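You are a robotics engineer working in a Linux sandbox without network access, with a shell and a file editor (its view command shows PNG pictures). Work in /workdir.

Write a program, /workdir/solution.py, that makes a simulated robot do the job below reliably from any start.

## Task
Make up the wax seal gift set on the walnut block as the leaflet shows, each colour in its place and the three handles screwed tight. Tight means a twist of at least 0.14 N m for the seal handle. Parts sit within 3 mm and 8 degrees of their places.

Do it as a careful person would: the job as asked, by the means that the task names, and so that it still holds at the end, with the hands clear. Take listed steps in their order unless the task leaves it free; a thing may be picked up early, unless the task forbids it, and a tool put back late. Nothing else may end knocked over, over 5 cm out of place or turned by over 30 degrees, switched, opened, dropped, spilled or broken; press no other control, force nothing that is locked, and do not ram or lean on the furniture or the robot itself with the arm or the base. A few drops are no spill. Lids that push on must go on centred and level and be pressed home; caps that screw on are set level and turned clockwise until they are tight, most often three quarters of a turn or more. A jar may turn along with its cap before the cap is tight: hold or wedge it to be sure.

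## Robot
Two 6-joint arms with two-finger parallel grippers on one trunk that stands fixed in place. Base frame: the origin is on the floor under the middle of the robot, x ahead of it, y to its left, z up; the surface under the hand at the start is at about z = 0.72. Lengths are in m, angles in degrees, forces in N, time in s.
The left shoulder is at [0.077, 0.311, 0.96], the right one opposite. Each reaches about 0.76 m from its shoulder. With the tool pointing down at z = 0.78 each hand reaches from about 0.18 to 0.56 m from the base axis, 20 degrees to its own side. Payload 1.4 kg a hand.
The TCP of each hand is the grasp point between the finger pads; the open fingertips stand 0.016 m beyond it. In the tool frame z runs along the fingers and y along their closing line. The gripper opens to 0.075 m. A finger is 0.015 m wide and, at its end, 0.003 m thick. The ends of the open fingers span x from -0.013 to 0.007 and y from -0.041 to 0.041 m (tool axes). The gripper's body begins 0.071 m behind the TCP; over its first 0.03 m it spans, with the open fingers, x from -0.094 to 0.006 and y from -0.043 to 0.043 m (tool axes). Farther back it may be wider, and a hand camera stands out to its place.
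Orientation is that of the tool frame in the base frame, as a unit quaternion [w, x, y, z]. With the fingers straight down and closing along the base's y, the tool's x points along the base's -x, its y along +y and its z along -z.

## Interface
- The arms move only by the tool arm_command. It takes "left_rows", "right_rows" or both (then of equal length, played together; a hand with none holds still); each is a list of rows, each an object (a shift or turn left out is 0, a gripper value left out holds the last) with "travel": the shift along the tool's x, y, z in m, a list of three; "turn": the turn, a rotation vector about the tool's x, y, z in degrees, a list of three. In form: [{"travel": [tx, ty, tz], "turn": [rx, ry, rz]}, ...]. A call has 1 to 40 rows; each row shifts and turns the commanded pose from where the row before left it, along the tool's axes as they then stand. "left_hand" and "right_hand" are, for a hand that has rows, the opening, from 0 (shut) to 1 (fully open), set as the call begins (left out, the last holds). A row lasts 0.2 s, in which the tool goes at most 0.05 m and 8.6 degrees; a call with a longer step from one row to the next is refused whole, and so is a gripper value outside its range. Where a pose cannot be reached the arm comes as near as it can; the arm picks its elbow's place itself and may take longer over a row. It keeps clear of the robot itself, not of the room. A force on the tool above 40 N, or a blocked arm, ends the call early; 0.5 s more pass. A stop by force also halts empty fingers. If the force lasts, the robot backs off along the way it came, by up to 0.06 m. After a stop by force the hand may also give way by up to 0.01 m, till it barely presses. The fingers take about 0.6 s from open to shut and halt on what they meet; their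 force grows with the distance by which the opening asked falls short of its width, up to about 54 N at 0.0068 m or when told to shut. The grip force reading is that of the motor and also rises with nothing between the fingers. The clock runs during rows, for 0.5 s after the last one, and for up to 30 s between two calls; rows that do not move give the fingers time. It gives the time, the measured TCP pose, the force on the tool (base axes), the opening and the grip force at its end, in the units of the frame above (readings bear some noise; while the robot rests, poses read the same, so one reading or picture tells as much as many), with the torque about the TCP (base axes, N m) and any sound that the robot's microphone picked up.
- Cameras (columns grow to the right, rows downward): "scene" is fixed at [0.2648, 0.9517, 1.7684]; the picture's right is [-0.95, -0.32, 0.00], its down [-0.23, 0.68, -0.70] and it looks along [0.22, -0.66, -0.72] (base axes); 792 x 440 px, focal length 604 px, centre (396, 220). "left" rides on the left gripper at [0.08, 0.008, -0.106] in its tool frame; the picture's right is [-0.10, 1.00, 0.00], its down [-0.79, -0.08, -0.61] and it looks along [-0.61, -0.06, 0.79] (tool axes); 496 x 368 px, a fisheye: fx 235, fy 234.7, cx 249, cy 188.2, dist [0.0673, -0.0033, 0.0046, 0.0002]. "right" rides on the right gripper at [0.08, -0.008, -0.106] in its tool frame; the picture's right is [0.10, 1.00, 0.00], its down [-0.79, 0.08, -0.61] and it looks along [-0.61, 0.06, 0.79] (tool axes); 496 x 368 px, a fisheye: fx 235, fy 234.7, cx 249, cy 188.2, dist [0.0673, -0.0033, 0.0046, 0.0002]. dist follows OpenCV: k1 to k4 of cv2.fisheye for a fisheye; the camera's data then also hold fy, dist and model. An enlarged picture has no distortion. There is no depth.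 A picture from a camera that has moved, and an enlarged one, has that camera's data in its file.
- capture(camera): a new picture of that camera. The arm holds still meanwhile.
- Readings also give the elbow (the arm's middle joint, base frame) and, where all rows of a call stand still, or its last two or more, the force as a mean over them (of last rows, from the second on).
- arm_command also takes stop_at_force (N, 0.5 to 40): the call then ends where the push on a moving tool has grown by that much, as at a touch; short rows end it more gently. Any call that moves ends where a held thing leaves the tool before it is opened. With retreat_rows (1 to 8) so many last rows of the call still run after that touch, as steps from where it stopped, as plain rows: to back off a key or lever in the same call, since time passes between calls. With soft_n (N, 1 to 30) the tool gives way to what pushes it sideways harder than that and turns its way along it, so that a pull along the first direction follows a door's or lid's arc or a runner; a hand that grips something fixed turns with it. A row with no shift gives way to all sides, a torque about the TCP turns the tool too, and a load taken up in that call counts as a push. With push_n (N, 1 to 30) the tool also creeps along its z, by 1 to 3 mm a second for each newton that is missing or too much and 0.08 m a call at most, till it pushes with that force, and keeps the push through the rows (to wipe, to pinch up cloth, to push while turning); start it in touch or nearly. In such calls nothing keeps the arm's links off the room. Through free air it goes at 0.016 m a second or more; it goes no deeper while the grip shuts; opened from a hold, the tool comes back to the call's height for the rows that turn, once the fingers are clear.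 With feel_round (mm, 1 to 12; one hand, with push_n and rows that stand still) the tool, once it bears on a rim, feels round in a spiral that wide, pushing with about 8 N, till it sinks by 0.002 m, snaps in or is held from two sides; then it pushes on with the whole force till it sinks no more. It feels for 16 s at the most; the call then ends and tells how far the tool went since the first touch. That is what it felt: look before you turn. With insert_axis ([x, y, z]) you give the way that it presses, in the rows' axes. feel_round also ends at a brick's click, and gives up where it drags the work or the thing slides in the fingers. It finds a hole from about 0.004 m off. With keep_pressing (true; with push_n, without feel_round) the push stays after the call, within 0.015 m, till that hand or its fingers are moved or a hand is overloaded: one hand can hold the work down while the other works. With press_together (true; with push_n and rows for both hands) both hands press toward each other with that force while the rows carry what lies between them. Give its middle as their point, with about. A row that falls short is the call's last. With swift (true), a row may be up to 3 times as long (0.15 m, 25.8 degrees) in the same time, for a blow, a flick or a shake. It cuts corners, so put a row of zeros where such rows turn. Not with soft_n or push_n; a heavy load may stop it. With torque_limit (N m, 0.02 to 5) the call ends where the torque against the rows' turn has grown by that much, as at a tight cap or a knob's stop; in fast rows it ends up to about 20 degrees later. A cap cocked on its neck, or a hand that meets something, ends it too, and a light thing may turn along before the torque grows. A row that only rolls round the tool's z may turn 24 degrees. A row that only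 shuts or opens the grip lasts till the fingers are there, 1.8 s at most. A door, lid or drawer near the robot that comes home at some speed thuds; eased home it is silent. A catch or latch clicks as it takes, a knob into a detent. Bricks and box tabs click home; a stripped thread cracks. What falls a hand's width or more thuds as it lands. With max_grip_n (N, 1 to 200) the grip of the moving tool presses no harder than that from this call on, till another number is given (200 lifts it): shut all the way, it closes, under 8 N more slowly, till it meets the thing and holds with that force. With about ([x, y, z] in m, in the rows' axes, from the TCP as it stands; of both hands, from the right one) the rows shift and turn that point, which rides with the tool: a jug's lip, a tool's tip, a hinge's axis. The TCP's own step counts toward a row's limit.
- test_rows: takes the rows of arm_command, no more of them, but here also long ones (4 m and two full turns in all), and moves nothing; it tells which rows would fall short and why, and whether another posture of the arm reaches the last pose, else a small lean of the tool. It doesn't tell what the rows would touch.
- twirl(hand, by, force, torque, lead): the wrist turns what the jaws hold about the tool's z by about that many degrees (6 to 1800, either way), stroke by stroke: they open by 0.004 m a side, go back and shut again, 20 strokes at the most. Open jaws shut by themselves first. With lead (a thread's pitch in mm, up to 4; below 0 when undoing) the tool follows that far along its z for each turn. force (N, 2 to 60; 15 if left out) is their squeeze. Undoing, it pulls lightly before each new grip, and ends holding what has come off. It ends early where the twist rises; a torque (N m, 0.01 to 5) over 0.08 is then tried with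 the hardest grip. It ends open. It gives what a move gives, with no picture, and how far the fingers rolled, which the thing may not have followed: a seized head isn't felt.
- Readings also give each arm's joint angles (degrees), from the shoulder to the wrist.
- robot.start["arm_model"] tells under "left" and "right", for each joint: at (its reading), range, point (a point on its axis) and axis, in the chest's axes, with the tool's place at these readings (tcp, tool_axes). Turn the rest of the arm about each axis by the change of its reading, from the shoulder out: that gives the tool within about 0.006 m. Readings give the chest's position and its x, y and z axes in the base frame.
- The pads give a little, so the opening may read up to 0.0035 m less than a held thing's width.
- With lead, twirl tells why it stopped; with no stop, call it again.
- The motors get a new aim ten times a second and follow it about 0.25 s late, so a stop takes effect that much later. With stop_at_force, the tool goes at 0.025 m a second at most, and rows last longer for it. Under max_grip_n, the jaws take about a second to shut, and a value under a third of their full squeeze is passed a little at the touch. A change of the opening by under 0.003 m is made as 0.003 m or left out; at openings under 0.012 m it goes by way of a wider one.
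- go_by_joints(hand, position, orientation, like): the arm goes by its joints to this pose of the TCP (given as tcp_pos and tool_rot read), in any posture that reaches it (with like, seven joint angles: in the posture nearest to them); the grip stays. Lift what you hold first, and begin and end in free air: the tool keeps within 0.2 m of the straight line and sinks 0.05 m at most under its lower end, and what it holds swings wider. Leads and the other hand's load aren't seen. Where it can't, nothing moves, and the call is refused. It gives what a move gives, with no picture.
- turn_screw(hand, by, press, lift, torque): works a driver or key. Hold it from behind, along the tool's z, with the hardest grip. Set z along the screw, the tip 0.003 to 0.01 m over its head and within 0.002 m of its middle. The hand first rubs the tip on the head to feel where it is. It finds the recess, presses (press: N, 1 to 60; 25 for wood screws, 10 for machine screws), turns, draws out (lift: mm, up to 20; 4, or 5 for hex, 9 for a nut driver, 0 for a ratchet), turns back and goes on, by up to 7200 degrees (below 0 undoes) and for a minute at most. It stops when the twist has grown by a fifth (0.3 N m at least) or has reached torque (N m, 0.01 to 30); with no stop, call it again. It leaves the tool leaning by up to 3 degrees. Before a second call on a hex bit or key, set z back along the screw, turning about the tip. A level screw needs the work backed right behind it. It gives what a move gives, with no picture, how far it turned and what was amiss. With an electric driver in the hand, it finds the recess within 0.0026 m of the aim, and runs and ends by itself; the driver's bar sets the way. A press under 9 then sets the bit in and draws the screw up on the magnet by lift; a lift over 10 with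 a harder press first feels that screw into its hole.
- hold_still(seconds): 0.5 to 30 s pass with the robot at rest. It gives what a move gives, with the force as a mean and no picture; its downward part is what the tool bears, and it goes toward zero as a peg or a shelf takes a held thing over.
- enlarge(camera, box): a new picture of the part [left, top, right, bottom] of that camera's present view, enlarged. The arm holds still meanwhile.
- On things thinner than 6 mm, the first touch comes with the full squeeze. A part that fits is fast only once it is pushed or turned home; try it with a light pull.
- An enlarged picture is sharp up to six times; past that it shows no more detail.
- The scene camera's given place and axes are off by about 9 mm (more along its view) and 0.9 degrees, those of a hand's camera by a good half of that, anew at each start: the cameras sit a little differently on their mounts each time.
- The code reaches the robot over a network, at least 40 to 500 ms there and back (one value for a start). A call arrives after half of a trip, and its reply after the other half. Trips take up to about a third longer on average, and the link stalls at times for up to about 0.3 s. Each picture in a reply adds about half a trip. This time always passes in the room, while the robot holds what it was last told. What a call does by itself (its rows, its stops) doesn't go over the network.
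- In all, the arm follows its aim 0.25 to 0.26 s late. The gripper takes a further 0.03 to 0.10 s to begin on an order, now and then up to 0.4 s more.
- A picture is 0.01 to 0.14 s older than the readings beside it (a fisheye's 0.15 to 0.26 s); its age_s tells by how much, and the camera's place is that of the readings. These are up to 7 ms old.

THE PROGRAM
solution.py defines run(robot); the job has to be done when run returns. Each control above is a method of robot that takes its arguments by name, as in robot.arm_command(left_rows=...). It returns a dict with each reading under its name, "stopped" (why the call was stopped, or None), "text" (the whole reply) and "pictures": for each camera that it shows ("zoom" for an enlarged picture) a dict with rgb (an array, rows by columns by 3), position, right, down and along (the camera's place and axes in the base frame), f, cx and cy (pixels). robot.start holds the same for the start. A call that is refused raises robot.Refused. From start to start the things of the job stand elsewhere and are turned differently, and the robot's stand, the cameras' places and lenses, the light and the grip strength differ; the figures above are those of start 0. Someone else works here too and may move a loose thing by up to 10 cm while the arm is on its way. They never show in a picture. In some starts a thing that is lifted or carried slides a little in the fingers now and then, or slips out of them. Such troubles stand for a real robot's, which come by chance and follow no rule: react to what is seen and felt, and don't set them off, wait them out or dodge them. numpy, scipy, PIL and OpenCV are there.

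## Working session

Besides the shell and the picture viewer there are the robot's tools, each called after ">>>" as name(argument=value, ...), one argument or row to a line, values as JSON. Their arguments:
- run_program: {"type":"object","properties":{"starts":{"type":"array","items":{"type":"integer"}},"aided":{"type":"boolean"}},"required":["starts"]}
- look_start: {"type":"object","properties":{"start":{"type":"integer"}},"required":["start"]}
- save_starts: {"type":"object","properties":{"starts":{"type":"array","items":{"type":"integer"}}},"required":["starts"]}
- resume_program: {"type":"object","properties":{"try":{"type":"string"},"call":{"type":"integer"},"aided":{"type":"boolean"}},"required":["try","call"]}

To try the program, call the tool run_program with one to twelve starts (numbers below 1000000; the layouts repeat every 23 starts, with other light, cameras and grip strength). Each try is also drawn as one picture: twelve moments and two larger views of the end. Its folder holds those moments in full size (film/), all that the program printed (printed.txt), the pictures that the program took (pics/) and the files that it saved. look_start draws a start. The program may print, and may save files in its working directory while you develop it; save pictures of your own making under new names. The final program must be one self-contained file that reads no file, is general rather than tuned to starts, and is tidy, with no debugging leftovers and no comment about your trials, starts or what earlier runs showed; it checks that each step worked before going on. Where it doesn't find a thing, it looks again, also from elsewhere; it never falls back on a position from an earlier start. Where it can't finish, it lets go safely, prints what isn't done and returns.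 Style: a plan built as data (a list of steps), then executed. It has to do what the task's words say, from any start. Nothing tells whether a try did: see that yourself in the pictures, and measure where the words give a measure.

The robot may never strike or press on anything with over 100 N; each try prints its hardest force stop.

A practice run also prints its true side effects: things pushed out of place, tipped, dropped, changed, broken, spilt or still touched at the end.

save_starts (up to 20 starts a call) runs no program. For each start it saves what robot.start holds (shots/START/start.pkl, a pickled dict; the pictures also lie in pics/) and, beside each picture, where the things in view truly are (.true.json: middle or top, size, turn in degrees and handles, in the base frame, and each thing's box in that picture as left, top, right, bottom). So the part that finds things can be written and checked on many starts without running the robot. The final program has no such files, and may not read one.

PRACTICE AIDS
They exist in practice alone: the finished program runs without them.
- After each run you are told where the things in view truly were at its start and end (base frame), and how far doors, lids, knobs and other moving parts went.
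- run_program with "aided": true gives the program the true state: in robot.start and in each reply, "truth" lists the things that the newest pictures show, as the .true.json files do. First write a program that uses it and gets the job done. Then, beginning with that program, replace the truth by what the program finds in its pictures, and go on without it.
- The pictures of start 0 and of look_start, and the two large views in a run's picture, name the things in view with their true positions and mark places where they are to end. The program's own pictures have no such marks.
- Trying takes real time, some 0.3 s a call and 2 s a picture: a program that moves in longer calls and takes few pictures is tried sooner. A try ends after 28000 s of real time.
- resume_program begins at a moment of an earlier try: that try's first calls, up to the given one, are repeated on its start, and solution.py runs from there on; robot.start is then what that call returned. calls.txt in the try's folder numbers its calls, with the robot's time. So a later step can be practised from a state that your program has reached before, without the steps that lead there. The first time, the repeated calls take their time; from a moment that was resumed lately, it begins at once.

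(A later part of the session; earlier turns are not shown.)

View /workdir/runs/003_start1/film.png

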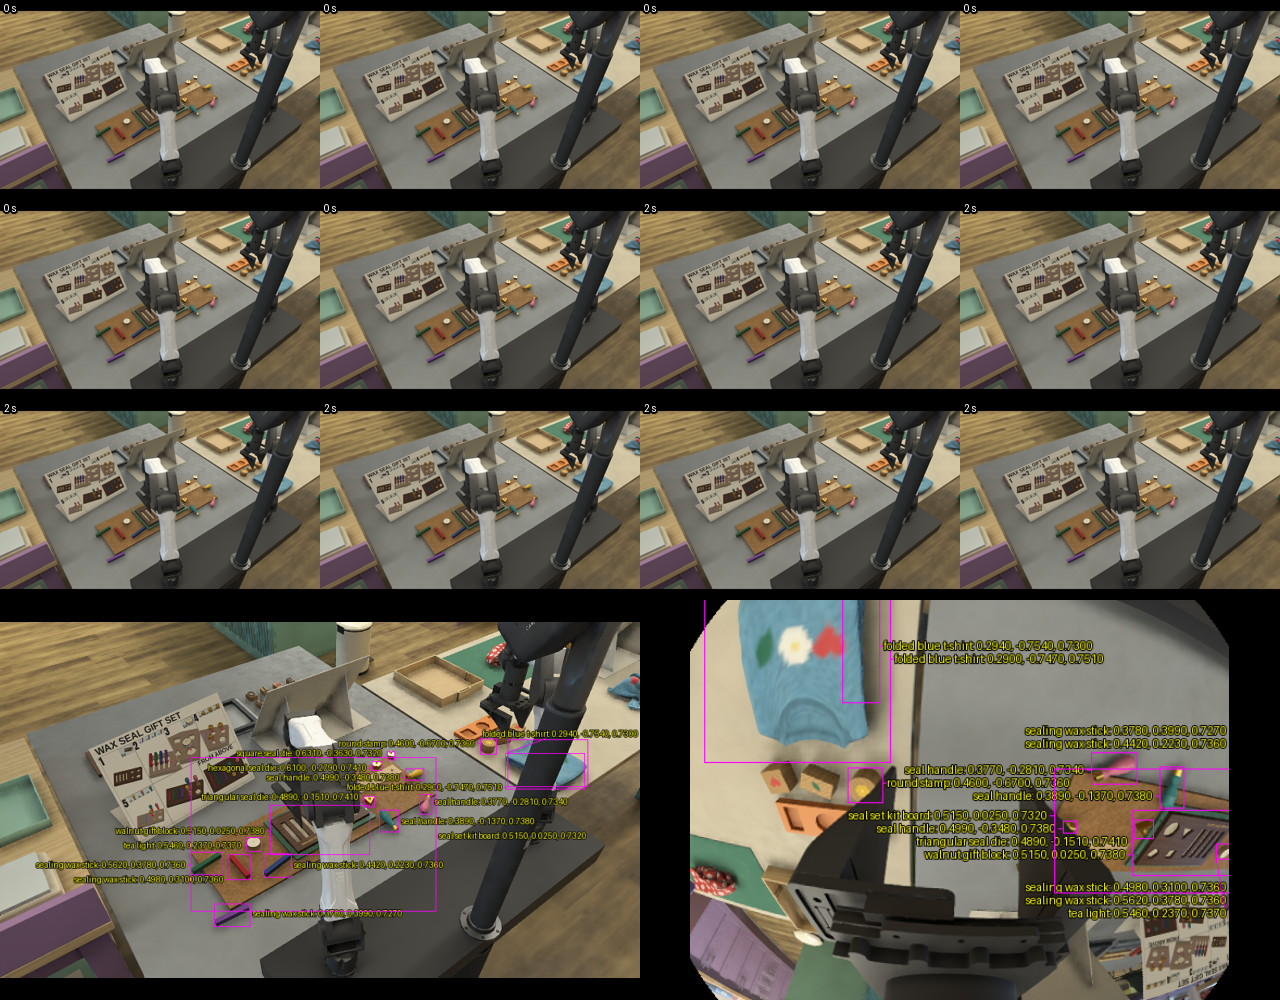

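View /workdir/runs/003_start1/pics/001_zoom.png

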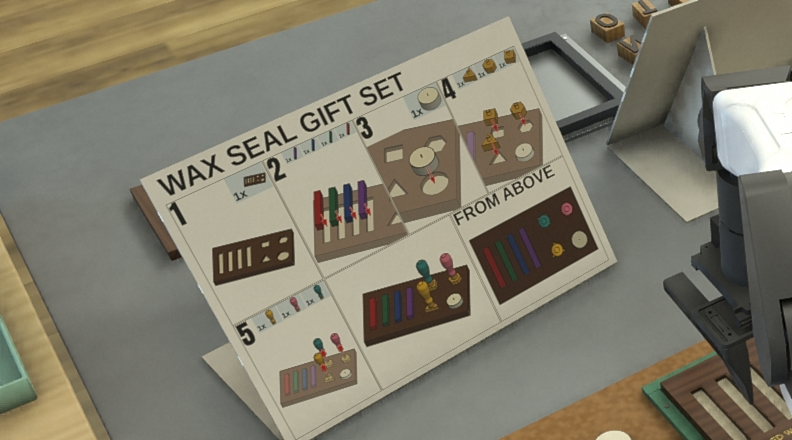

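View /workdir/runs/003_start1/pics/003_zoom.png

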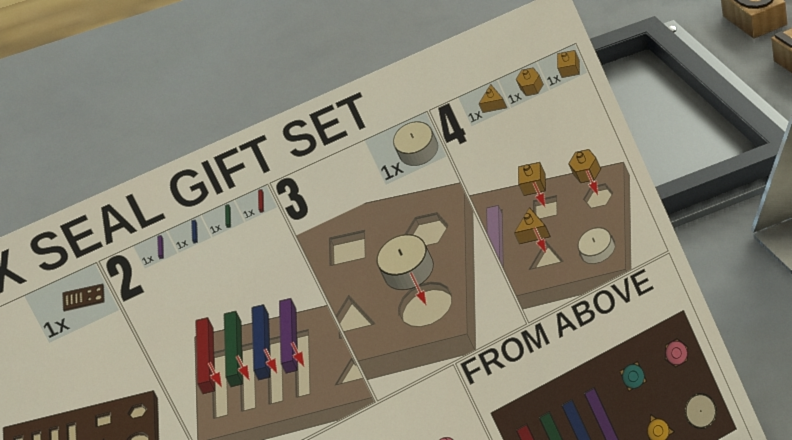

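View /workdir/runs/003_start1/pics/006_zoom.png

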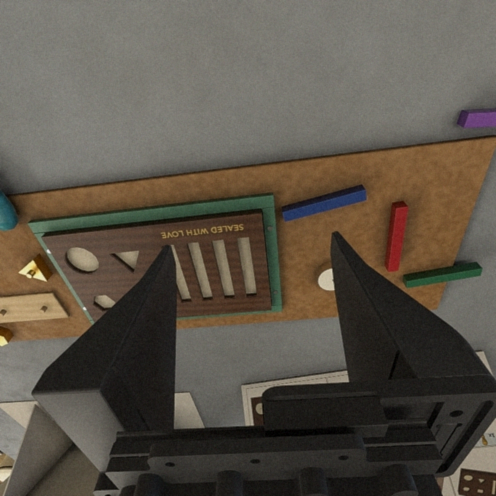

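```bash
cd /workdir; python3 - <<'EOF'
import json,glob
for s in range(4,12):
    seen={}
    for c in ['scene','right','left']:
        for t in json.load(open(f'/workdir/shots/{s}/pics/000_{c}.true.json'))['things']:
            if 'size' not in t: print('   ??',t); continue
            seen[(t['name'],tuple(t['centre']))]=t
    print('---',s, json.load(open(f'/workdir/shots/{s}/pics/000_scene.json'))['position'])
    for k,t in sorted(seen.items()):
        if 'seal' in t['name'] or 'tea' in t['name'] or 'walnut' in t['name']:
            print('  ',t['name'],t['centre'],t['yaw'],t['tilt'],t['foot_top_z'])
from PIL import Image
im=Image.new('RGB',(792*2,440*3))
for i,s in enumerate([2,3,4,5,6,7]):
    im.paste(Image.open(f'/workdir/shots/{s}/pics/000_scene.png'),((i%2)*792,(i//2)*440))
im.save('/tmp/m.png')
EOF
```

```text
   ?? {'name': 'embossing roller carrier plate', 'centre': [0.66, 0.715, 0.865], 'moves': 'slides', 'axis': [0.0, 1.0, 0.0], 'now': 0.0, 'shut_open': [0.0, 0.25], 'box': [312, 32, 374, 64]}
   ?? {'name': 'embossing roller carrier plate', 'centre': [0.66, 0.715, 0.865], 'moves': 'slides', 'axis': [0.0, 1.0, 0.0], 'now': 0.0, 'shut_open': [0.0, 0.25], 'box': [499, 250, 536, 283]}
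   ?? {'name': 'embossing roller carrier plate', 'centre': [0.66, 0.715, 0.865], 'moves': 'slides', 'axis': [0.0, 1.0, 0.0], 'now': 0.0, 'shut_open': [0.0, 0.25], 'box': [400, 253, 446, 290]}
--- 4 [-0.0306, -0.9216, 1.6917]
   hexagonal seal die [0.446, -0.282, 0.741] 125.0 0 [0.729, 0.754]
   seal handle [0.289, -0.133, 0.732] 43.0 83 [0.71, 0.754]
   seal handle [0.54, -0.317, 0.747] -76.0 84 [0.73, 0.764]
   seal handle [0.663, -0.263, 0.732] 16.0 83 [0.71, 0.754]
   seal set kit board [0.515, -0.075, 0.732] -90.0 0 [0.72, 0.744]
   sealing wax stick [0.371, 0.113, 0.726] -5.0 90 [0.72, 0.733]
   sealing wax stick [0.427, 0.31, 0.727] 95.0 0 [0.72, 0.735]
   sealing wax stick [0.49, 0.132, 0.736] 83.0 0 [0.729, 0.744]
   sealing wax stick [0.627, 0.231, 0.736] -16.0 0 [0.729, 0.744]
   square seal die [0.482, -0.426, 0.741] 67.0 0 [0.729, 0.754]
   tea light [0.531, 0.318, 0.728] -30.0 0 [0.72, 0.736]
   triangular seal die [0.377, -0.157, 0.732] 87.0 0 [0.72, 0.745]
   walnut gift block [0.515, -0.075, 0.738] -90.0 0 [0.729, 0.748]
   ?? {'name': 'embossing roller carrier plate', 'centre': [0.66, 0.715, 0.865], 'moves': 'slides', 'axis': [0.0, 1.0, 0.0], 'now': 0.0, 'shut_open': [0.0, 0.25], 'box': [348, 36, 395, 66]}
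   ?? {'name': 'embossing roller carrier plate', 'centre': [0.66, 0.715, 0.865], 'moves': 'slides', 'axis': [0.0, 1.0, 0.0], 'now': 0.0, 'shut_open': [0.0, 0.25], 'box': [513, 271, 533, 291]}
   ?? {'name': 'embossing roller carrier plate', 'centre': [0.66, 0.715, 0.865], 'moves': 'slides', 'axis': [0.0, 1.0, 0.0], 'now': 0.0, 'shut_open': [0.0, 0.25], 'box': [398, 255, 442, 293]}
--- 5 [0.0559, -1.2435, 2.1305]
   hexagonal seal die [0.614, -0.364, 0.741] -111.0 0 [0.729, 0.754]
   seal handle [0.389, -0.306, 0.738] 119.0 75 [0.714, 0.763]
   seal handle [0.464, -0.417, 0.741] -104.0 83 [0.722, 0.759]
   seal handle [0.602, -0.296, 0.741] -161.0 83 [0.719, 0.763]
   sealing wax stick [0.426, 0.079, 0.736] -87.0 0 [0.729, 0.744]
   sealing wax stick [0.46, 0.315, 0.727] -84.0 0 [0.72, 0.735]
   sealing wax stick [0.492, 0.213, 0.736] -29.0 0 [0.729, 0.744]
   sealing wax stick [0.594, 0.301, 0.735] -53.0 15 [0.72, 0.751]
   square seal die [0.628, -0.286, 0.741] -38.0 0 [0.729, 0.754]
   tea light [0.376, 0.186, 0.728] -57.0 0 [0.72, 0.736]
   triangular seal die [0.509, -0.332, 0.741] 164.0 0 [0.729, 0.754]
   ?? {'name': 'embossing roller carrier plate', 'centre': [0.66, 0.815, 0.865], 'moves': 'slides', 'axis': [0.0, 1.0, 0.0], 'now': 0.0, 'shut_open': [0.0, 0.25]}
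   ?? {'name': 'embossing roller carrier plate', 'centre': [0.66, 0.815, 0.865], 'moves': 'slides', 'axis': [0.0, 1.0, 0.0], 'now': 0.0, 'shut_open': [0.0, 0.25]}
   ?? {'name': 'embossing roller carrier plate', 'centre': [0.66, 0.815, 0.865], 'moves': 'slides', 'axis': [0.0, 1.0, 0.0], 'now': 0.0, 'shut_open': [0.0, 0.25], 'box': [404, 250, 447, 281]}
--- 6 [0.3454, 1.0331, 1.7171]
   hexagonal seal die [0.596, -0.356, 0.738] -116.0 41 [0.715, 0.761]
   seal handle [0.394, -0.238, 0.739] -115.0 103 [0.712, 0.766]
   seal handle [0.507, -0.274, 0.741] 15.0 83 [0.719, 0.763]
   seal handle [0.537, -0.174, 0.745] -159.0 78 [0.722, 0.768]
   sealing wax stick [0.379, 0.382, 0.727] 161.0 0 [0.72, 0.735]
   sealing wax stick [0.506, 0.247, 0.736] 10.0 0 [0.729, 0.744]
   sealing wax stick [0.563, 0.359, 0.736] -124.0 0 [0.729, 0.744]
   sealing wax stick [0.625, 0.2, 0.736] 172.0 0 [0.729, 0.744]
   square seal die [0.513, -0.353, 0.739] -141.0 32 [0.719, 0.759]
   tea light [0.58, 0.215, 0.737] 88.0 0 [0.729, 0.745]
   triangular seal die [0.656, -0.207, 0.727] -77.0 90 [0.705, 0.75]
--- 7 [0.1332, -0.62, 1.7427]
   hexagonal seal die [0.514, -0.41, 0.737] -96.0 20 [0.719, 0.754]
   seal handle [0.561, -0.452, 0.732] -160.0 83 [0.71, 0.754]
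   seal handle [0.638, -0.282, 0.738] 88.0 101 [0.716, 0.76]
   seal handle [0.645, -0.118, 0.736] 19.0 96 [0.716, 0.756]
   sealing wax stick [0.378, 0.114, 0.726] 1.0 90 [0.72, 0.733]
   sealing wax stick [0.396, -0.032, 0.736] 150.0 0 [0.729, 0.744]
   sealing wax stick [0.436, 0.245, 0.736] 50.0 0 [0.729, 0.744]
   sealing wax stick [0.447, 0.354, 0.735] 36.0 11 [0.72, 0.75]
   square seal die [0.388, -0.412, 0.732] 141.0 0 [0.72, 0.745]
   tea light [0.603, 0.331, 0.737] 147.0 0 [0.729, 0.745]
   triangular seal die [0.442, -0.383, 0.741] 69.0 0 [0.729, 0.754]
--- 8 [0.4519, 0.8715, 1.3499]
   hexagonal seal die [0.648, -0.039, 0.737] 97.0 23 [0.719, 0.754]
   seal handle [0.419, -0.274, 0.741] -138.0 83 [0.719, 0.763]
   seal handle [0.43, -0.22, 0.741] -111.0 84 [0.719, 0.763]
   seal handle [0.529, -0.27, 0.743] -154.0 93 [0.726, 0.761]
   seal set kit board [0.515, 0.025, 0.732] -90.0 0 [0.72, 0.744]
   sealing wax stick [0.375, 0.395, 0.727] 163.0 0 [0.72, 0.735]
   sealing wax stick [0.418, 0.303, 0.736] 85.0 0 [0.729, 0.744]
   sealing wax stick [0.5, 0.367, 0.736] 134.0 0 [0.729, 0.744]
   sealing wax stick [0.513, 0.272, 0.736] -176.0 0 [0.729, 0.744]
   square seal die [0.423, -0.366, 0.732] 38.0 0 [0.72, 0.745]
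   tea light [0.604, 0.264, 0.737] -147.0 0 [0.729, 0.745]
   triangular seal die [0.628, 0.113, 0.741] -83.0 0 [0.729, 0.754]
   walnut gift block [0.515, 0.025, 0.738] -90.0 0 [0.729, 0.748]
--- 9 [0.3529, 0.7318, 1.5419]
   hexagonal seal die [0.428, -0.148, 0.741] -24.0 0 [0.729, 0.754]
   seal handle [0.488, -0.156, 0.741] -23.0 83 [0.719, 0.763]
   seal handle [0.503, -0.245, 0.743] -175.0 91 [0.729, 0.757]
   seal handle [0.737, -0.053, 0.732] 7.0 84 [0.714, 0.75]
   seal set kit board [0.515, 0.025, 0.732] -90.0 0 [0.72, 0.744]
   sealing wax stick [0.375, 0.401, 0.726] 40.0 90 [0.72, 0.733]
   sealing wax stick [0.382, 0.199, 0.734] 32.0 13 [0.72, 0.748]
   sealing wax stick [0.467, 0.392, 0.736] 145.0 0 [0.729, 0.744]
   sealing wax stick [0.53, 0.33, 0.736] -92.0 0 [0.729, 0.744]
   square seal die [0.613, -0.263, 0.741] 133.0 0 [0.729, 0.754]
   tea light [0.56, 0.375, 0.737] -84.0 0 [0.729, 0.745]
   triangular seal die [0.371, 0.122, 0.732] 66.0 0 [0.72, 0.745]
   walnut gift block [0.515, 0.025, 0.738] -90.0 0 [0.729, 0.748]
--- 10 [0.2753, -0.5735, 1.7243]
   hexagonal seal die [0.378, -0.215, 0.732] 137.0 0 [0.72, 0.745]
   seal handle [0.387, 0.081, 0.736] 143.0 97 [0.714, 0.758]
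   seal handle [0.588, -0.309, 0.732] 123.0 83 [0.71, 0.754]
   seal handle [0.714, -0.033, 0.732] -99.0 84 [0.715, 0.75]
   seal set kit board [0.515, 0.125, 0.732] -90.0 0 [0.72, 0.744]
   sealing wax stick [0.375, 0.219, 0.734] -105.0 8 [0.72, 0.748]
   sealing wax stick [0.381, 0.345, 0.734] 67.0 9 [0.72, 0.749]
   sealing wax stick [0.465, 0.415, 0.736] -85.0 0 [0.729, 0.744]
   sealing wax stick [0.494, 0.328, 0.736] -104.0 0 [0.729, 0.744]
   square seal die [0.397, -0.039, 0.741] 130.0 0 [0.729, 0.754]
   tea light [0.507, 0.493, 0.737] -117.0 0 [0.729, 0.745]
   triangular seal die [0.447, -0.245, 0.741] -139.0 0 [0.729, 0.754]
   walnut gift block [0.515, 0.125, 0.738] -90.0 0 [0.729, 0.748]
--- 11 [0.2637, 0.2258, 1.9169]
   hexagonal seal die [0.511, -0.04, 0.741] 149.0 0 [0.729, 0.754]
   seal handle [0.427, -0.268, 0.732] -129.0 83 [0.71, 0.754]
   seal handle [0.562, -0.168, 0.741] 9.0 84 [0.722, 0.76]
   seal handle [0.73, -0.101, 0.732] 48.0 84 [0.714, 0.75]
   seal set kit board [0.565, 0.125, 0.732] -90.0 0 [0.72, 0.744]
   sealing wax stick [0.426, 0.361, 0.726] 154.0 90 [0.72, 0.733]
   sealing wax stick [0.547, 0.32, 0.736] 79.0 0 [0.729, 0.744]
   sealing wax stick [0.559, 0.513, 0.734] -1.0 8 [0.72, 0.748]
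   sealing wax stick [0.644, 0.502, 0.735] -139.0 12 [0.72, 0.751]
   square seal die [0.459, 0.029, 0.741] 2.0 0 [0.729, 0.754]
   tea light [0.504, 0.504, 0.734] 125.0 22 [0.717, 0.751]
   triangular seal die [0.431, 0.129, 0.737] -119.0 20 [0.72, 0.753]
   walnut gift block [0.565, 0.125, 0.738] -90.0 0 [0.729, 0.748]
```

View /tmp/m.png

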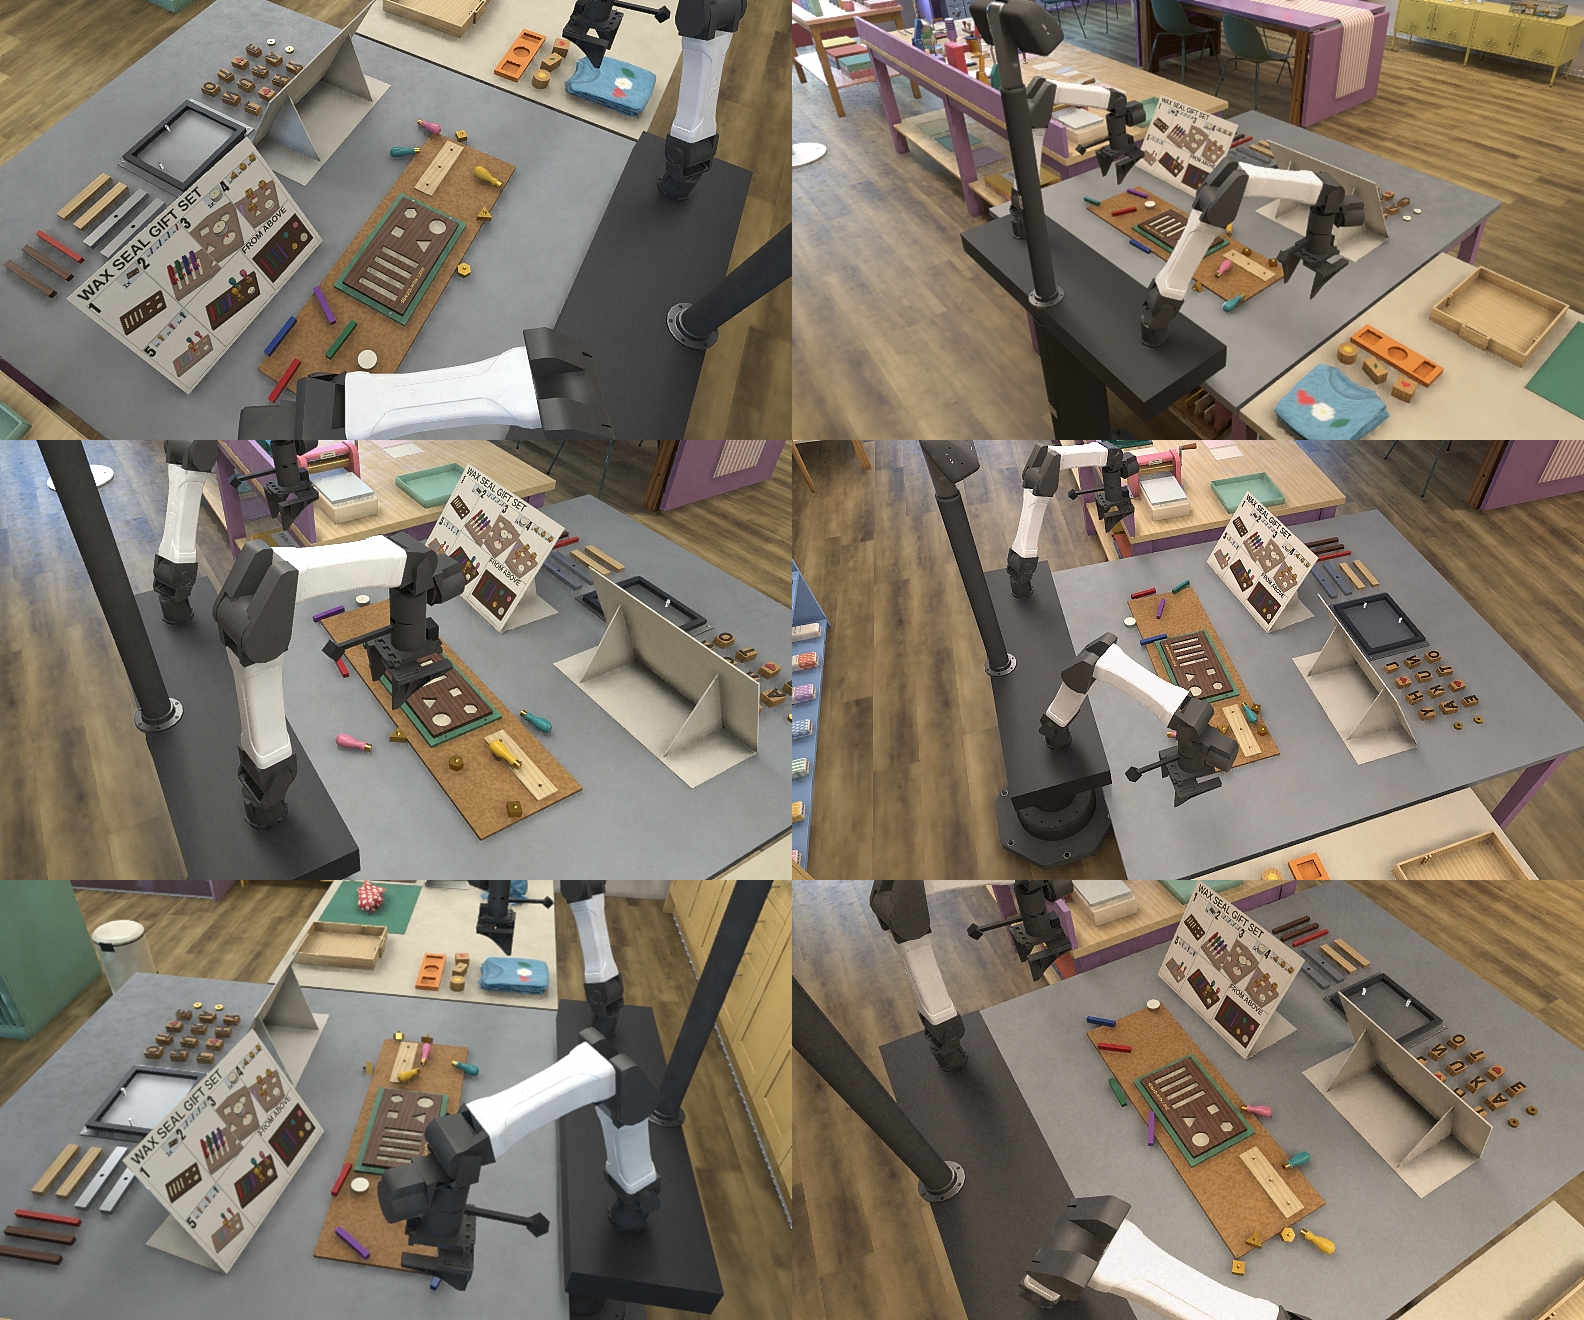

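```bash
cd /workdir; pip list 2>/dev/null | head -40; which gcc g++ cc; cat > solution.py <<'EOF'
import numpy as np, time, pickle
from scipy.spatial.transform import Rotation as Rot
def pose(r, h):
    q = r[h+"_tool_rot"]
    return np.array(r[h+"_tcp_pos"]), Rot.from_quat([q[1],q[2],q[3],q[0]]).as_matrix()
def show(tag, r, h):
    p,R = pose(r,h)
    print(tag, r["time_s"], p, np.round((Rot.from_matrix(R)*Rot.from_matrix(np.diag([-1,1,-1.])).inv()).as_rotvec(degrees=True),2), r[h+"_contact_force"], r[h+"_joint angles"], r["stopped"], list(r["pictures"].keys()), round(time.time()-T0,1))
def run(robot):
    global T0
    T0=time.time()
    show("start", robot.start, "left")
    r = robot.arm_command(left_rows=[{"travel":[0,0,0]}])
    print(r["text"]); print(r.keys())
    show("zero", r, "left")
    for i in range(2):
        r = robot.arm_command(left_rows=[{"travel":[0,0,0]}]); show("zero", r, "left")
    r = robot.arm_command(left_rows=[{"travel":[-0.03,-0.03,0.02]}]*4); show("move", r, "left")
    for i in range(2):
        r = robot.arm_command(left_rows=[{"travel":[0,0,0]}]); show("zero", r, "left")
    r = robot.hold_still(seconds=1); show("hold", r, "left")
    for i in range(6):
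        r = robot.arm_command(left_rows=[{"travel":[0.001,0,0]}]); show("x+1", r, "left")
    for i in range(6):
        r = robot.arm_command(left_rows=[{"travel":[0,0.001,0]}]); show("y+1", r, "left")
    for i in range(6):
        r = robot.arm_command(left_rows=[{"travel":[0,0,-0.001]}]); show("z-1", r, "left")
    print(robot.test_rows(left_rows=[{"travel":[-0.3,0,0]}]))
    r = robot.go_by_joints(hand="left", position=[0.50,0.06,0.85], orientation=[0,0,1,0]); show("joints", r, "left")
    print(r["text"])
    r = robot.capture(camera="left"); show("cap", r, "left") if "left_tcp_pos" in r else print(r["text"], r.keys())
    r = robot.enlarge(camera="left", box=[49, 0, 449, 368]); print(r["text"], r.keys(), time.time()-T0)
    r = robot.enlarge(camera="left", box=[149, 30, 349, 230]); print(r["text"], r.keys(), time.time()-T0)
    print([a for a in dir(robot) if not a.startswith("_")])
EOF
```

```text
which: no gcc in (/usr/local/sbin:/usr/local/bin:/usr/sbin:/usr/bin:/sbin:/bin)
which: no g++ in (/usr/local/sbin:/usr/local/bin:/usr/sbin:/usr/bin:/sbin:/bin)
which: no cc in (/usr/local/sbin:/usr/local/bin:/usr/sbin:/usr/bin:/sbin:/bin)
```

>>> run_program(
  starts=[1],
  aided=true,
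)

```text
start 1: the program crashed; ended at 24 s after 27 calls; force stops 0; side effects: none; picture: runs/004_start1/film.png
truly, at the start (base frame, m): square seal die middle [0.631, -0.363, 0.732], turned 136.0 degrees; hexagonal seal die middle [0.61, -0.279, 0.741], turned 50.0 degrees; triangular seal die middle [0.489, -0.151, 0.741], turned 179.0 degrees; sealing wax stick middle [0.498, 0.31, 0.736], turned -87.0 degrees; sealing wax stick middle [0.562, 0.378, 0.736], turned -173.0 degrees; sealing wax stick middle [0.442, 0.223, 0.736], turned -170.0 degrees; sealing wax stick middle [0.378, 0.399, 0.727], turned -4.0 degrees; tea light middle [0.546, 0.237, 0.737], turned 45.0 degrees; seal handle middle [0.389, -0.137, 0.738], turned 148.0 degrees; seal handle middle [0.377, -0.281, 0.734], turned -155.0 degrees; seal handle middle [0.499, -0.348, 0.738], turned -130.0 degrees; folded blue t-shirt middle [0.29, -0.747, 0.751], turned -89.0 degrees; round stamp middle [0.46, -0.67, 0.736], turned -90.0 degrees; walnut gift block middle [0.515, 0.025, 0.738], turned -90.0 degrees; seal set kit board middle [0.515, 0.025, 0.732], turned -90.0 degrees; folded blue t-shirt middle [0.294, -0.754, 0.73], turned -91.0 degrees
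truly, at the end (base frame, m): square seal die middle [0.631, -0.363, 0.732], turned 136.0 degrees; hexagonal seal die middle [0.61, -0.279, 0.741], turned 50.0 degrees; triangular seal die middle [0.489, -0.151, 0.741], turned 179.0 degrees; sealing wax stick middle [0.498, 0.31, 0.736], turned -87.0 degrees; sealing wax stick middle [0.562, 0.378, 0.736], turned -173.0 degrees; sealing wax stick middle [0.442, 0.223, 0.736], turned -170.0 degrees; sealing wax stick middle [0.378, 0.399, 0.727], turned -4.0 degrees; tea light middle [0.546, 0.237, 0.737], turned 45.0 degrees; seal handle middle [0.389, -0.137, 0.738], turned 148.0 degrees; seal handle middle [0.377, -0.281, 0.734], turned -155.0 degrees; seal handle middle [0.499, -0.348, 0.738], turned -130.0 degrees; walnut gift block middle [0.515, 0.025, 0.738], turned -90.0 degrees; seal set kit board middle [0.515, 0.025, 0.732], turned -90.0 degrees; folded blue t-shirt middle [0.29, -0.747, 0.751], turned -89.0 degrees; round stamp middle [0.46, -0.67, 0.736], turned -90.0 degrees; folded blue t-shirt middle [0.294, -0.754, 0.73], turned -91.0 degrees
, 0.015], 'yaw': -87.0, 'tilt': 0, 'foot_top_z': [0.729, 0.744]}, {'name': 'sealing wax stick', 'centre': [0.562, 0.378, 0.736], 'size': [0.013, 0.09, 0.015], 'yaw': -173.0, 'tilt': 0, 'foot_top_z': [0.729, 0.744]}, {'name': 'sealing wax stick', 'centre': [0.442, 0.223, 0.736], 'size': [0.013, 0.09, 0.015], 'yaw': -170.0, 'tilt': 0, 'foot_top_z': [0.729, 0.744]}, {'name': 'sealing wax stick', 'centre': [0.378, 0.399, 0.727], 'size': [0.013, 0.09, 0.015], 'yaw': -4.0, 'tilt': 0, 'foot_top_z': [0.72, 0.735]}, {'name': 'tea light', 'centre': [0.546, 0.237, 0.737], 'size': [0.038, 0.038, 0.016], 'yaw': 45.0, 'tilt': 0, 'foot_top_z': [0.729, 0.745]}, {'name': 'seal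 handle', 'centre': [0.389, -0.137, 0.738], 'size': [0.027, 0.027, 0.075], 'yaw': 148.0, 'tilt': 75, 'foot_top_z': [0.714, 0.763]}, {'name': 'seal handle', 'centre': [0.377, -0.281, 0.734], 'size': [0.027, 0.027, 0.075], 'yaw': -155.0, 'tilt': 94, 'foot_top_z': [0.714, 0.755]}, {'name': 'seal handle', 'centre': [0.499, -0.348, 0.738], 'size': [0.027, 0.027, 0.075], 'yaw': -130.0, 'tilt': 101, 'foot_top_z': [0.715, 0.761]}, {'name': 'walnut gift block', 'centre': [0.515, 0.025, 0.738], 'size': [0.26, 0.15, 0.019], 'yaw': -90.0, 'tilt': 0, 'foot_top_z': [0.729, 0.748]}, {'name': 'seal set kit board', 'centre': [0.515, 0.025, 0.732], 'size': [0.74, 0.24, 0.024], 'yaw': -90.0, 'tilt': 0, 'foot_top_z': [0.72, 0.744]}, {'name': 'folded blue t-shirt', 'centre': [0.29, -0.747, 0.751], 'size': [0.189, 0.229, 0.021], 'yaw': -89.0, 'tilt': 0, 'foot_top_z': [0.738, 0.763]}, {'name': 'round stamp', 'centre': [0.46, -0.67, 0.736], 'size': [0.048, 0.048, 0.032], 'yaw': -90.0, 'tilt': 0, 'foot_top_z': [0.72, 0.752]}, {'name': 'folded blue t-shirt', 'centre': [0.294, -0.754, 0.73], 'size': [0.189, 0.229, 0.021], 'yaw': -91.0, 'tilt': 0, 'foot_top_z': [0.718, 0.742]}], 'pictures': {}}
Traceback (most recent call last):
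  File "solution.py", line 29, in run
    r = robot.go_by_joints(hand="left", position=[0.50,0.06,0.85], orientation=[0,0,1,0]); show("joints", r, "left")
Refused: it found no way there; nothing moved
```

```bash
cd /workdir; cut -c1-700 runs/004_start1/printed.txt | head -70; ls runs/004_start1/pics | wc -l
```

```text
start 0.0 [0.3623 0.1565 0.9518] [-0.23  0.   -0.23] [0.6, -0.3, 0.3] [22.4, 22.8, 0.0, 83.6, 73.5, 89.7, 22.2] None ['scene', 'right', 'left'] 0.0
time_s: 0.8
left_tcp_pos: [0.3622, 0.1565, 0.9518]
left_tool_rot: [0.0, 0.002, 1.0, -0.002]
left_contact_force: [0.0, 0.5, 0.0]
left_mean force: [-0.28, -0.1, -0.07]
left_wrist_torque: [-0.02, -0.02, -0.03]
left_width: 0.0749
left_finger_force: 0.1
left_joint angles: [22.4, 22.8, 0.0, 83.6, 73.5, 89.7, 22.2]
left_elbow: [0.173, 0.253, 1.2031]
right_tcp_pos: [0.3127, -0.5391, 0.9508]
right_tool_rot: [0.0, 0.004, 1.0, -0.006]
right_contact_force: [-0.4, -0.4, 0.1]
right_mean force: [0.44, -0.24, -0.07]
right_wrist_torque: [0.01, -0.03, -0.02]
right_width: 0.0749
right_finger_force: 0.0
right_joint angles: [-38.6, 24.0, 0.0, 82.1, 73.5, 90.6, -38.3]
right_elbow: [0.1589, -0.38, 1.2011]
left joints allow a turn about the tool's z of: [150.0, -90.0]
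chest position: [-0.0, 0.0001, 0.9601]
chest axes: [[1.0, 0.0, 0.0], [0.0, 1.0, 0.0], [0.0, 0.0, 1.0]]
dict_keys(['stopped', 'text', 'time_s', 'left_tcp_pos', 'left_tool_rot', 'left_contact_force', 'left_mean force', 'left_wrist_torque', 'left_width', 'left_finger_force', 'left_joint angles', 'left_elbow', 'right_tcp_pos', 'right_tool_rot', 'right_contact_force', 'right_mean force', 'right_wrist_torque', 'right_width', 'right_finger_force', 'right_joint angles', 'right_elbow', "left joints allow a turn about the tool's z of", 'chest position', 'chest axes', 'truth', 'pictures'])
zero 0.8 [0.3622 0.1565 0.9518] [-0.23  0.   -0.23] [0.0, 0.5, 0.0] [22.4, 22.8, 0.0, 83.6, 73.5, 89.7, 22.2] None [] 0.7
zero 1.7 [0.3622 0.1565 0.9518] [-0.23  0.   -0.23] [-0.4, 0.8, 0.5] [22.4, 22.8, 0.0, 83.6, 73.5, 89.7, 22.2] None [] 1.2
zero 2.5 [0.3622 0.1565 0.9518] [-0.23  0.   -0.23] [-0.4, -0.2, 0.0] [22.4, 22.8, 0.0, 83.6, 73.5, 89.7, 22.2] None [] 1.8
move 4.0 [0.4566 0.0584 0.881 ] [ 0.23  1.26 -0.46] [5.3, -1.5, -1.2] [28.6, 65.7, 0.0, 26.2, 89.3, 89.6, 28.2] None [] 2.7
zero 4.8 [0.4584 0.0573 0.8829] [-0.11  0.57 -0.46] [4.7, -2.4, 0.2] [28.7, 65.3, 0.0, 26.4, 88.7, 89.6, 28.2] None [] 3.3
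zero 5.7 [0.4585 0.0573 0.8829] [-0.23  0.57 -0.46] [4.3, -1.6, 0.0] [28.7, 65.3, 0.0, 26.5, 88.6, 89.6, 28.2] None [] 3.8
hold 7.3 [0.4585 0.0573 0.883 ] [-0.23  0.57 -0.46] [4.7, -1.8, 0.6] [28.7, 65.3, 0.0, 26.5, 88.6, 89.6, 28.2] None [] 5.1
x+1 8.2 [0.4584 0.057  0.8833] [-0.34  0.34 -0.46] [2.7, -1.3, -0.6] [28.7, 64.5, 0.0, 27.8, 87.8, 89.6, 28.2] None [] 5.8
x+1 9.1 [0.4578 0.0572 0.8835] [-0.34  0.34 -0.46] [3.0, -0.7, 0.6] [28.7, 63.8, 0.0, 29.2, 87.1, 89.6, 28.2] None [] 6.5
x+1 9.9 [0.4567 0.0578 0.8837] [-0.34  0.34 -0.46] [4.6, -2.9, 0.1] [28.7, 63.2, 0.0, 30.5, 86.5, 89.6, 28.2] None [] 7.2
x+1 10.8 [0.4553 0.0576 0.8836] [-0.34  0.34 -0.46] [4.5, -2.3, 0.6] [28.8, 62.2, 0.0, 32.3, 85.7, 89.6, 28.3] None [] 8.0
x+1 11.7 [0.4539 0.0574 0.884 ] [-0.34  0.34 -0.46] [3.7, -0.6, 0.2] [28.9, 61.7, 0.0, 33.3, 85.2, 89.6, 28.4] None [] 8.8
x+1 12.6 [0.4532 0.0577 0.8833] [-0.34  0.34 -0.46] [4.3, -1.3, 0.0] [28.9, 61.0, 0.0, 34.7, 84.5, 89.6, 28.4] None [] 9.5
y+1 13.4 [0.4532 0.0577 0.8832] [-0.34  0.34 -0.46] [3.6, -1.4, 0.2] [28.9, 61.0, 0.0, 34.7, 84.5, 89.6, 28.4] None [] 10.1
y+1 14.3 [0.453  0.0592 0.8835] [-0.34  0.34 -0.34] [4.4, -2.4, -0.3] [28.7, 60.6, 0.0, 35.4, 84.1, 89.6, 28.4] None [] 10.8
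y+1 15.2 [0.4529 0.0603 0.8837] [-0.23  0.34 -0.34] [0.2, -0.3, -0.2] [28.7, 60.3, 0.0, 36.0, 84.0, 89.6, 28.4] None [] 11.5
y+1 16.1 [0.4527 0.0608 0.8838] [-0.23  0.34 -0.23] [3.4, -2.1, 0.2] [28.6, 60.0, 0.0, 36.6, 83.6, 89.6, 28.4] None [] 12.1
y+1 16.9 [0.4528 0.0617 0.8833] [-0.23  0.34 -0.11] [4.2, -1.9, 0.5] [28.5, 59.7, 0.0, 37.2, 83.3, 89.6, 28.4] None [] 12.9
y+1 17.9 [0.4529 0.063  0.8837] [-0.23  0.34 -0.11] [-0.1, 0.8, 0.2] [28.4, 59.5, 0.0, 37.5, 83.3, 89.6, 28.3] None [] 13.6
z-1 18.8 [0.4538 0.0624 0.8851] [-0.34  0.23 -0.11] [-1.2, -0.5, -1.3] [28.4, 59.6, 0.0, 37.0, 83.4, 89.6, 28.3] None [] 14.3
z-1 19.6 [0.454  0.0622 0.8861] [-0.46  0.11 -0.11] [-1.0, 1.5, -0.4] [28.4, 59.6, 0.0, 36.6, 83.6, 89.6, 28.3] None [] 15.0
z-1 20.5 [0.4539 0.0624 0.8865] [-0.46  0.11  0.  ] [2.5, -1.3, 0.5] [28.3, 59.5, 0.0, 36.7, 83.6, 89.6, 28.3] None [] 15.6
z-1 21.4 [0.4537 0.0626 0.8883] [-0.46  0.11 -0.11] [4.7, -1.8, 0.8] [28.4, 59.6, 0.0, 36.2, 84.1, 89.6, 28.3] None [] 16.3
z-1 22.3 [0.4534 0.0628 0.8881] [-0.34  0.23 -0.11] [-0.9, 0.0, -0.9] [28.4, 59.6, 0.0, 36.2, 84.2, 89.6, 28.3] None [] 17.3
z-1 23.2 [0.4536 0.0626 0.8897] [-0.46  0.11  0.  ] [-1.3, 0.2, -1.8] [28.3, 59.7, 0.0, 35.6, 84.6, 89.6, 28.3] None [] 18.0
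{'stopped': None, 'text': 'left hand would fall short: row 1 (row 1: joint 4 at its end (1 is at the shoulder); short by 0.291 m and 0.0 degrees; no clear posture reaches the last pose from here)', 'left hand would fall short': 'row 1 (row 1: joint 4 at its end (1 is at the shoulder); short by 0.291 m and 0.0 degrees; no clear posture reaches the last pose from here)', 'truth': [{'name': 'square seal die', 'centre': [0.631, -0.363, 0.732], 'size': [0.024, 0.024, 0.025], 'yaw': 136.0, 'tilt': 0, 'foot_top_z': [0.72, 0.745]}, {'name': 'hexagonal seal die', 'centre': [0.61, -0.279, 0.741], 'size': [0.031, 0.027, 0.025], 'yaw': 50.0, 'tilt': 0, 'foot_top_z': [0.729, 0.754]}, {'name': 'triangular
Traceback (most recent call last):
  File "solution.py", line 29, in run
    r = robot.go_by_joints(hand="left", position=[0.50,0.06,0.85], orientation=[0,0,1,0]); show("joints", r, "left")
Refused: it found no way there; nothing moved
6
```

```bash
mkdir -p /workdir/dev && cd /workdir/dev && cat > kin.py <<'EOF'
import numpy as np
import cv2
from scipy.spatial.transform import Rotation

UP = np.array([0.0, 0.0, 1.0])
SIDE = {"left": 1.0, "right": -1.0}

def unit(v):
    v = np.asarray(v, float)
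    return v / np.linalg.norm(v, axis=-1, keepdims=True)

def rot(axis, degrees):
    return Rotation.from_rotvec(unit(axis) * np.radians(degrees)).as_matrix()

def frame(R=np.eye(3), p=(0, 0, 0)):
    T = np.eye(4)
    T[:3, :3], T[:3, 3] = R, p
    return T

def inv(T):
    return frame(T[:3, :3].T, -T[:3, :3].T @ T[:3, 3])

def apply(T, points):
    return np.asarray(points) @ T[:3, :3].T + T[:3, 3]

def rotvec(R):
    return Rotation.from_matrix(R).as_rotvec(degrees=True)

DOWN = np.diag([-1.0, 1.0, -1.0])
def tool(p, yaw=0.0, pitch=0.0, roll=0.0):
    """pitch>0: fingers lean outward (camera low)"""
    return frame(rot(UP, yaw) @ rot([1,0,0], roll) @ rot([0, -1, 0], pitch) @ DOWN, p)

LIMITS = np.array([[-148, 148], [-88, 118], [20, 175], [-88, 88], [-88, 88], [-118, 118]], float)
def ik(hand, T):
    T = np.asarray(T)
    x, z, p = T[..., :3, 0], T[..., :3, 2], T[..., :3, 3]
    w = p - 0.1663 * z - 0.044 * x - [0.06, 0.3 * SIDE[hand], 0.96]
    a = np.arctan2(w[..., 1], w[..., 0])
    r = np.stack([np.cos(a), np.sin(a), 0 * a], -1)
    t = np.stack([-np.sin(a), np.cos(a), 0 * a], -1)
    dot = lambda u, v: (u * v).sum(-1)
    pitch = np.arctan2(dot(z, r), z[..., 2]) % (2 * np.pi)
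    side = np.arcsin(np.clip(dot(z, t), -1, 1))
    out = dot(w, r) - 0.02 - 0.074 * np.sin(pitch)
    up = w[..., 2] - 0.074 * np.cos(pitch)
    d = np.hypot(out, up)
    l1, l2 = 0.264, 0.2523
    bend = np.arccos(np.clip((d * d - l1 * l1 - l2 * l2) / (2 * l1 * l2), -1, 1))
    j2 = np.arctan2(out, up) - np.arctan2(l2 * np.sin(bend), l1 + l2 * np.cos(bend))
    j3 = bend + np.radians(13.77)
    x0 = np.cos(pitch)[..., None] * r - np.sin(pitch)[..., None] * UP
    j6 = np.arctan2(dot(np.cross(x0, x), z), dot(x0, x))
    q = np.degrees(np.stack([a, j2, j3, pitch - j2 - j3, side, j6], -1))
    return q, l1 + l2 - d

def margin(hand, T):
    q, spare = ik(hand, T)
    return np.minimum(q - LIMITS[:, 0], LIMITS[:, 1] - q).min(-1)

def read_pose(r, h):
    q = r[h + "_tool_rot"]
    return frame(Rotation.from_quat([q[1], q[2], q[3], q[0]]).as_matrix(), r[h + "_tcp_pos"])

def rows_between(A, B, step=0.04, turn=7.0, n=None):
    rv = rotvec(A[:3, :3].T @ B[:3, :3])
    d = B[:3, 3] - A[:3, 3]
    if n is None:
        n = int(max(1, np.ceil(np.linalg.norm(d) / step), np.ceil(np.linalg.norm(rv) / turn)))
    rows = []
    for i in range(n):
        R = A[:3, :3] @ Rotation.from_rotvec(rv * i / n, degrees=True).as_matrix()
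        rows.append({"travel": (R.T @ d / n).tolist(), "turn": (rv / n).tolist()})
    return rows
EOF
cat > t1.py <<'EOF'
from kin import *
import pickle
np.set_printoptions(precision=2,suppress=True,linewidth=200)
for s in range(3):
    st=pickle.load(open(f'../shots/{s}/start.pkl','rb'))
    for h in SIDE:
        print(h, ik(h,read_pose(st,h)), st[h+'_joint angles'])
print(ik('left',frame(rot([0,1,0],.57)@DOWN,[0.4585,0.0573,0.883])))
# reach by pitch
for z in (0.735,0.76,0.81,0.86,0.95):
  for yaw in (0,45,90):
    o=[]
    for pitch in (-40,-20,0,10,20,30,40,60,80):
        rr=[r for r in np.arange(0.1,0.85,0.005) if margin('left',frame(rot([0,-1,0],pitch)@rot(UP,yaw)@DOWN,[0.06+r,0.3,z]))>3]
        o.append(f"{pitch}:{min(rr):.2f}-{max(rr):.3f}" if rr else f"{pitch}:--")
    print(z,yaw,*o)
EOF
python3 t1.py
```

```text
left (array([32.25, 25.27, 79.85, 74.48,  0.42, 31.91]), np.float64(0.08344990098800192)) [-32.2, 25.3, 0.0, 79.9, 74.5, 90.4, -32.0]
right (array([13.39, 23.86, 82.08, 73.98,  0.33, 13.16]), np.float64(0.08899579063188323)) [13.4, 23.9, 0.0, 82.0, 74.0, 89.7, 13.2]
left (array([-22.44,  22.85,  83.46,  73.6 ,  -0.21, -22.21]), np.float64(0.092531321238147)) [22.4, 22.8, 0.0, 83.6, 73.5, 89.7, 22.2]
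right (array([-38.63,  23.98,  82.1 ,  73.5 ,  -0.54, -38.29]), np.float64(0.08904191194375599)) [-38.6, 24.0, 0.0, 82.1, 73.5, 90.5, -38.3]
left (array([33.66, 24.91, 80.58, 74.16,  0.32, 33.32]), np.float64(0.08524814862284336)) [-33.7, 24.9, 0.0, 80.6, 74.2, 90.4, -33.3]
right (array([-37.56,  24.11,  81.61,  73.84,  -0.39, -37.22]), np.float64(0.08781641120115602)) [-37.5, 24.1, 0.0, 81.6, 73.9, 90.4, -37.2]
(array([-28.65,  65.46,  26.13,  88.91,  -0.27, -28.65]), np.float64(0.0029988687030717553))
0.735 0 -40:0.10-0.300 -20:0.10-0.405 0:0.10-0.490 10:0.12-0.530 20:0.16-0.575 30:0.21-0.615 40:0.24-0.655 60:0.35-0.715 80:0.53-0.740
0.735 45 -40:0.10-0.310 -20:0.10-0.415 0:0.10-0.500 10:0.13-0.540 20:0.17-0.585 30:0.21-0.625 40:0.25-0.660 60:0.10-0.720 80:0.15-0.740
0.735 90 -40:0.10-0.325 -20:0.10-0.440 0:0.11-0.530 10:0.16-0.570 20:0.20-0.615 30:0.23-0.650 40:0.26-0.685 60:0.10-0.730 80:0.11-0.735
0.76 0 -40:0.10-0.295 -20:0.10-0.400 0:0.10-0.485 10:0.11-0.530 20:0.16-0.570 30:0.20-0.615 40:0.24-0.655 60:0.33-0.715 80:0.52-0.750
0.76 45 -40:0.10-0.300 -20:0.10-0.410 0:0.10-0.500 10:0.12-0.540 20:0.16-0.585 30:0.21-0.625 40:0.25-0.660 60:0.34-0.720 80:0.15-0.745
0.76 90 -40:0.10-0.315 -20:0.10-0.435 0:0.11-0.530 10:0.15-0.570 20:0.19-0.610 30:0.24-0.650 40:0.27-0.685 60:0.10-0.730 80:0.11-0.740
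0.81 0 -40:0.10-0.270 -20:0.10-0.380 0:0.10-0.480 10:0.10-0.520 20:0.10-0.565 30:0.16-0.610 40:0.22-0.650 60:0.31-0.720 80:0.48-0.755
0.81 45 -40:0.10-0.275 -20:0.10-0.390 0:0.10-0.490 10:0.10-0.535 20:0.12-0.575 30:0.18-0.620 40:0.23-0.660 60:0.31-0.725 80:0.15-0.755
0.81 90 -40:0.10-0.285 -20:0.10-0.415 0:0.10-0.520 10:0.10-0.565 20:0.16-0.605 30:0.21-0.645 40:0.26-0.685 60:0.10-0.740 80:0.11-0.755
0.86 0 -40:0.10-0.230 -20:0.10-0.350 0:0.10-0.465 10:0.10-0.510 20:0.10-0.555 30:0.10-0.595 40:0.12-0.640 60:0.29-0.715 80:0.41-0.760
0.86 45 -40:0.10-0.230 -20:0.10-0.360 0:0.10-0.480 10:0.10-0.520 20:0.10-0.565 30:0.10-0.610 40:0.10-0.650 60:0.30-0.720 80:0.44-0.760
0.86 90 -40:0.10-0.230 -20:0.10-0.380 0:0.10-0.510 10:0.10-0.555 20:0.10-0.595 30:0.10-0.640 40:0.10-0.680 60:0.10-0.740 80:0.11-0.765
0.95 0 -40:-- -20:0.10-0.225 0:0.10-0.405 10:0.10-0.470 20:0.10-0.520 30:0.10-0.565 40:0.10-0.610 60:0.17-0.695 80:0.32-0.755
0.95 45 -40:-- -20:0.10-0.225 0:0.10-0.415 10:0.10-0.485 20:0.10-0.530 30:0.10-0.580 40:0.10-0.625 60:0.14-0.705 80:0.16-0.760
0.95 90 -40:-- -20:0.17-0.190 0:0.10-0.445 10:0.10-0.515 20:0.10-0.565 30:0.10-0.610 40:0.12-0.655 60:0.14-0.725 80:0.15-0.765
```

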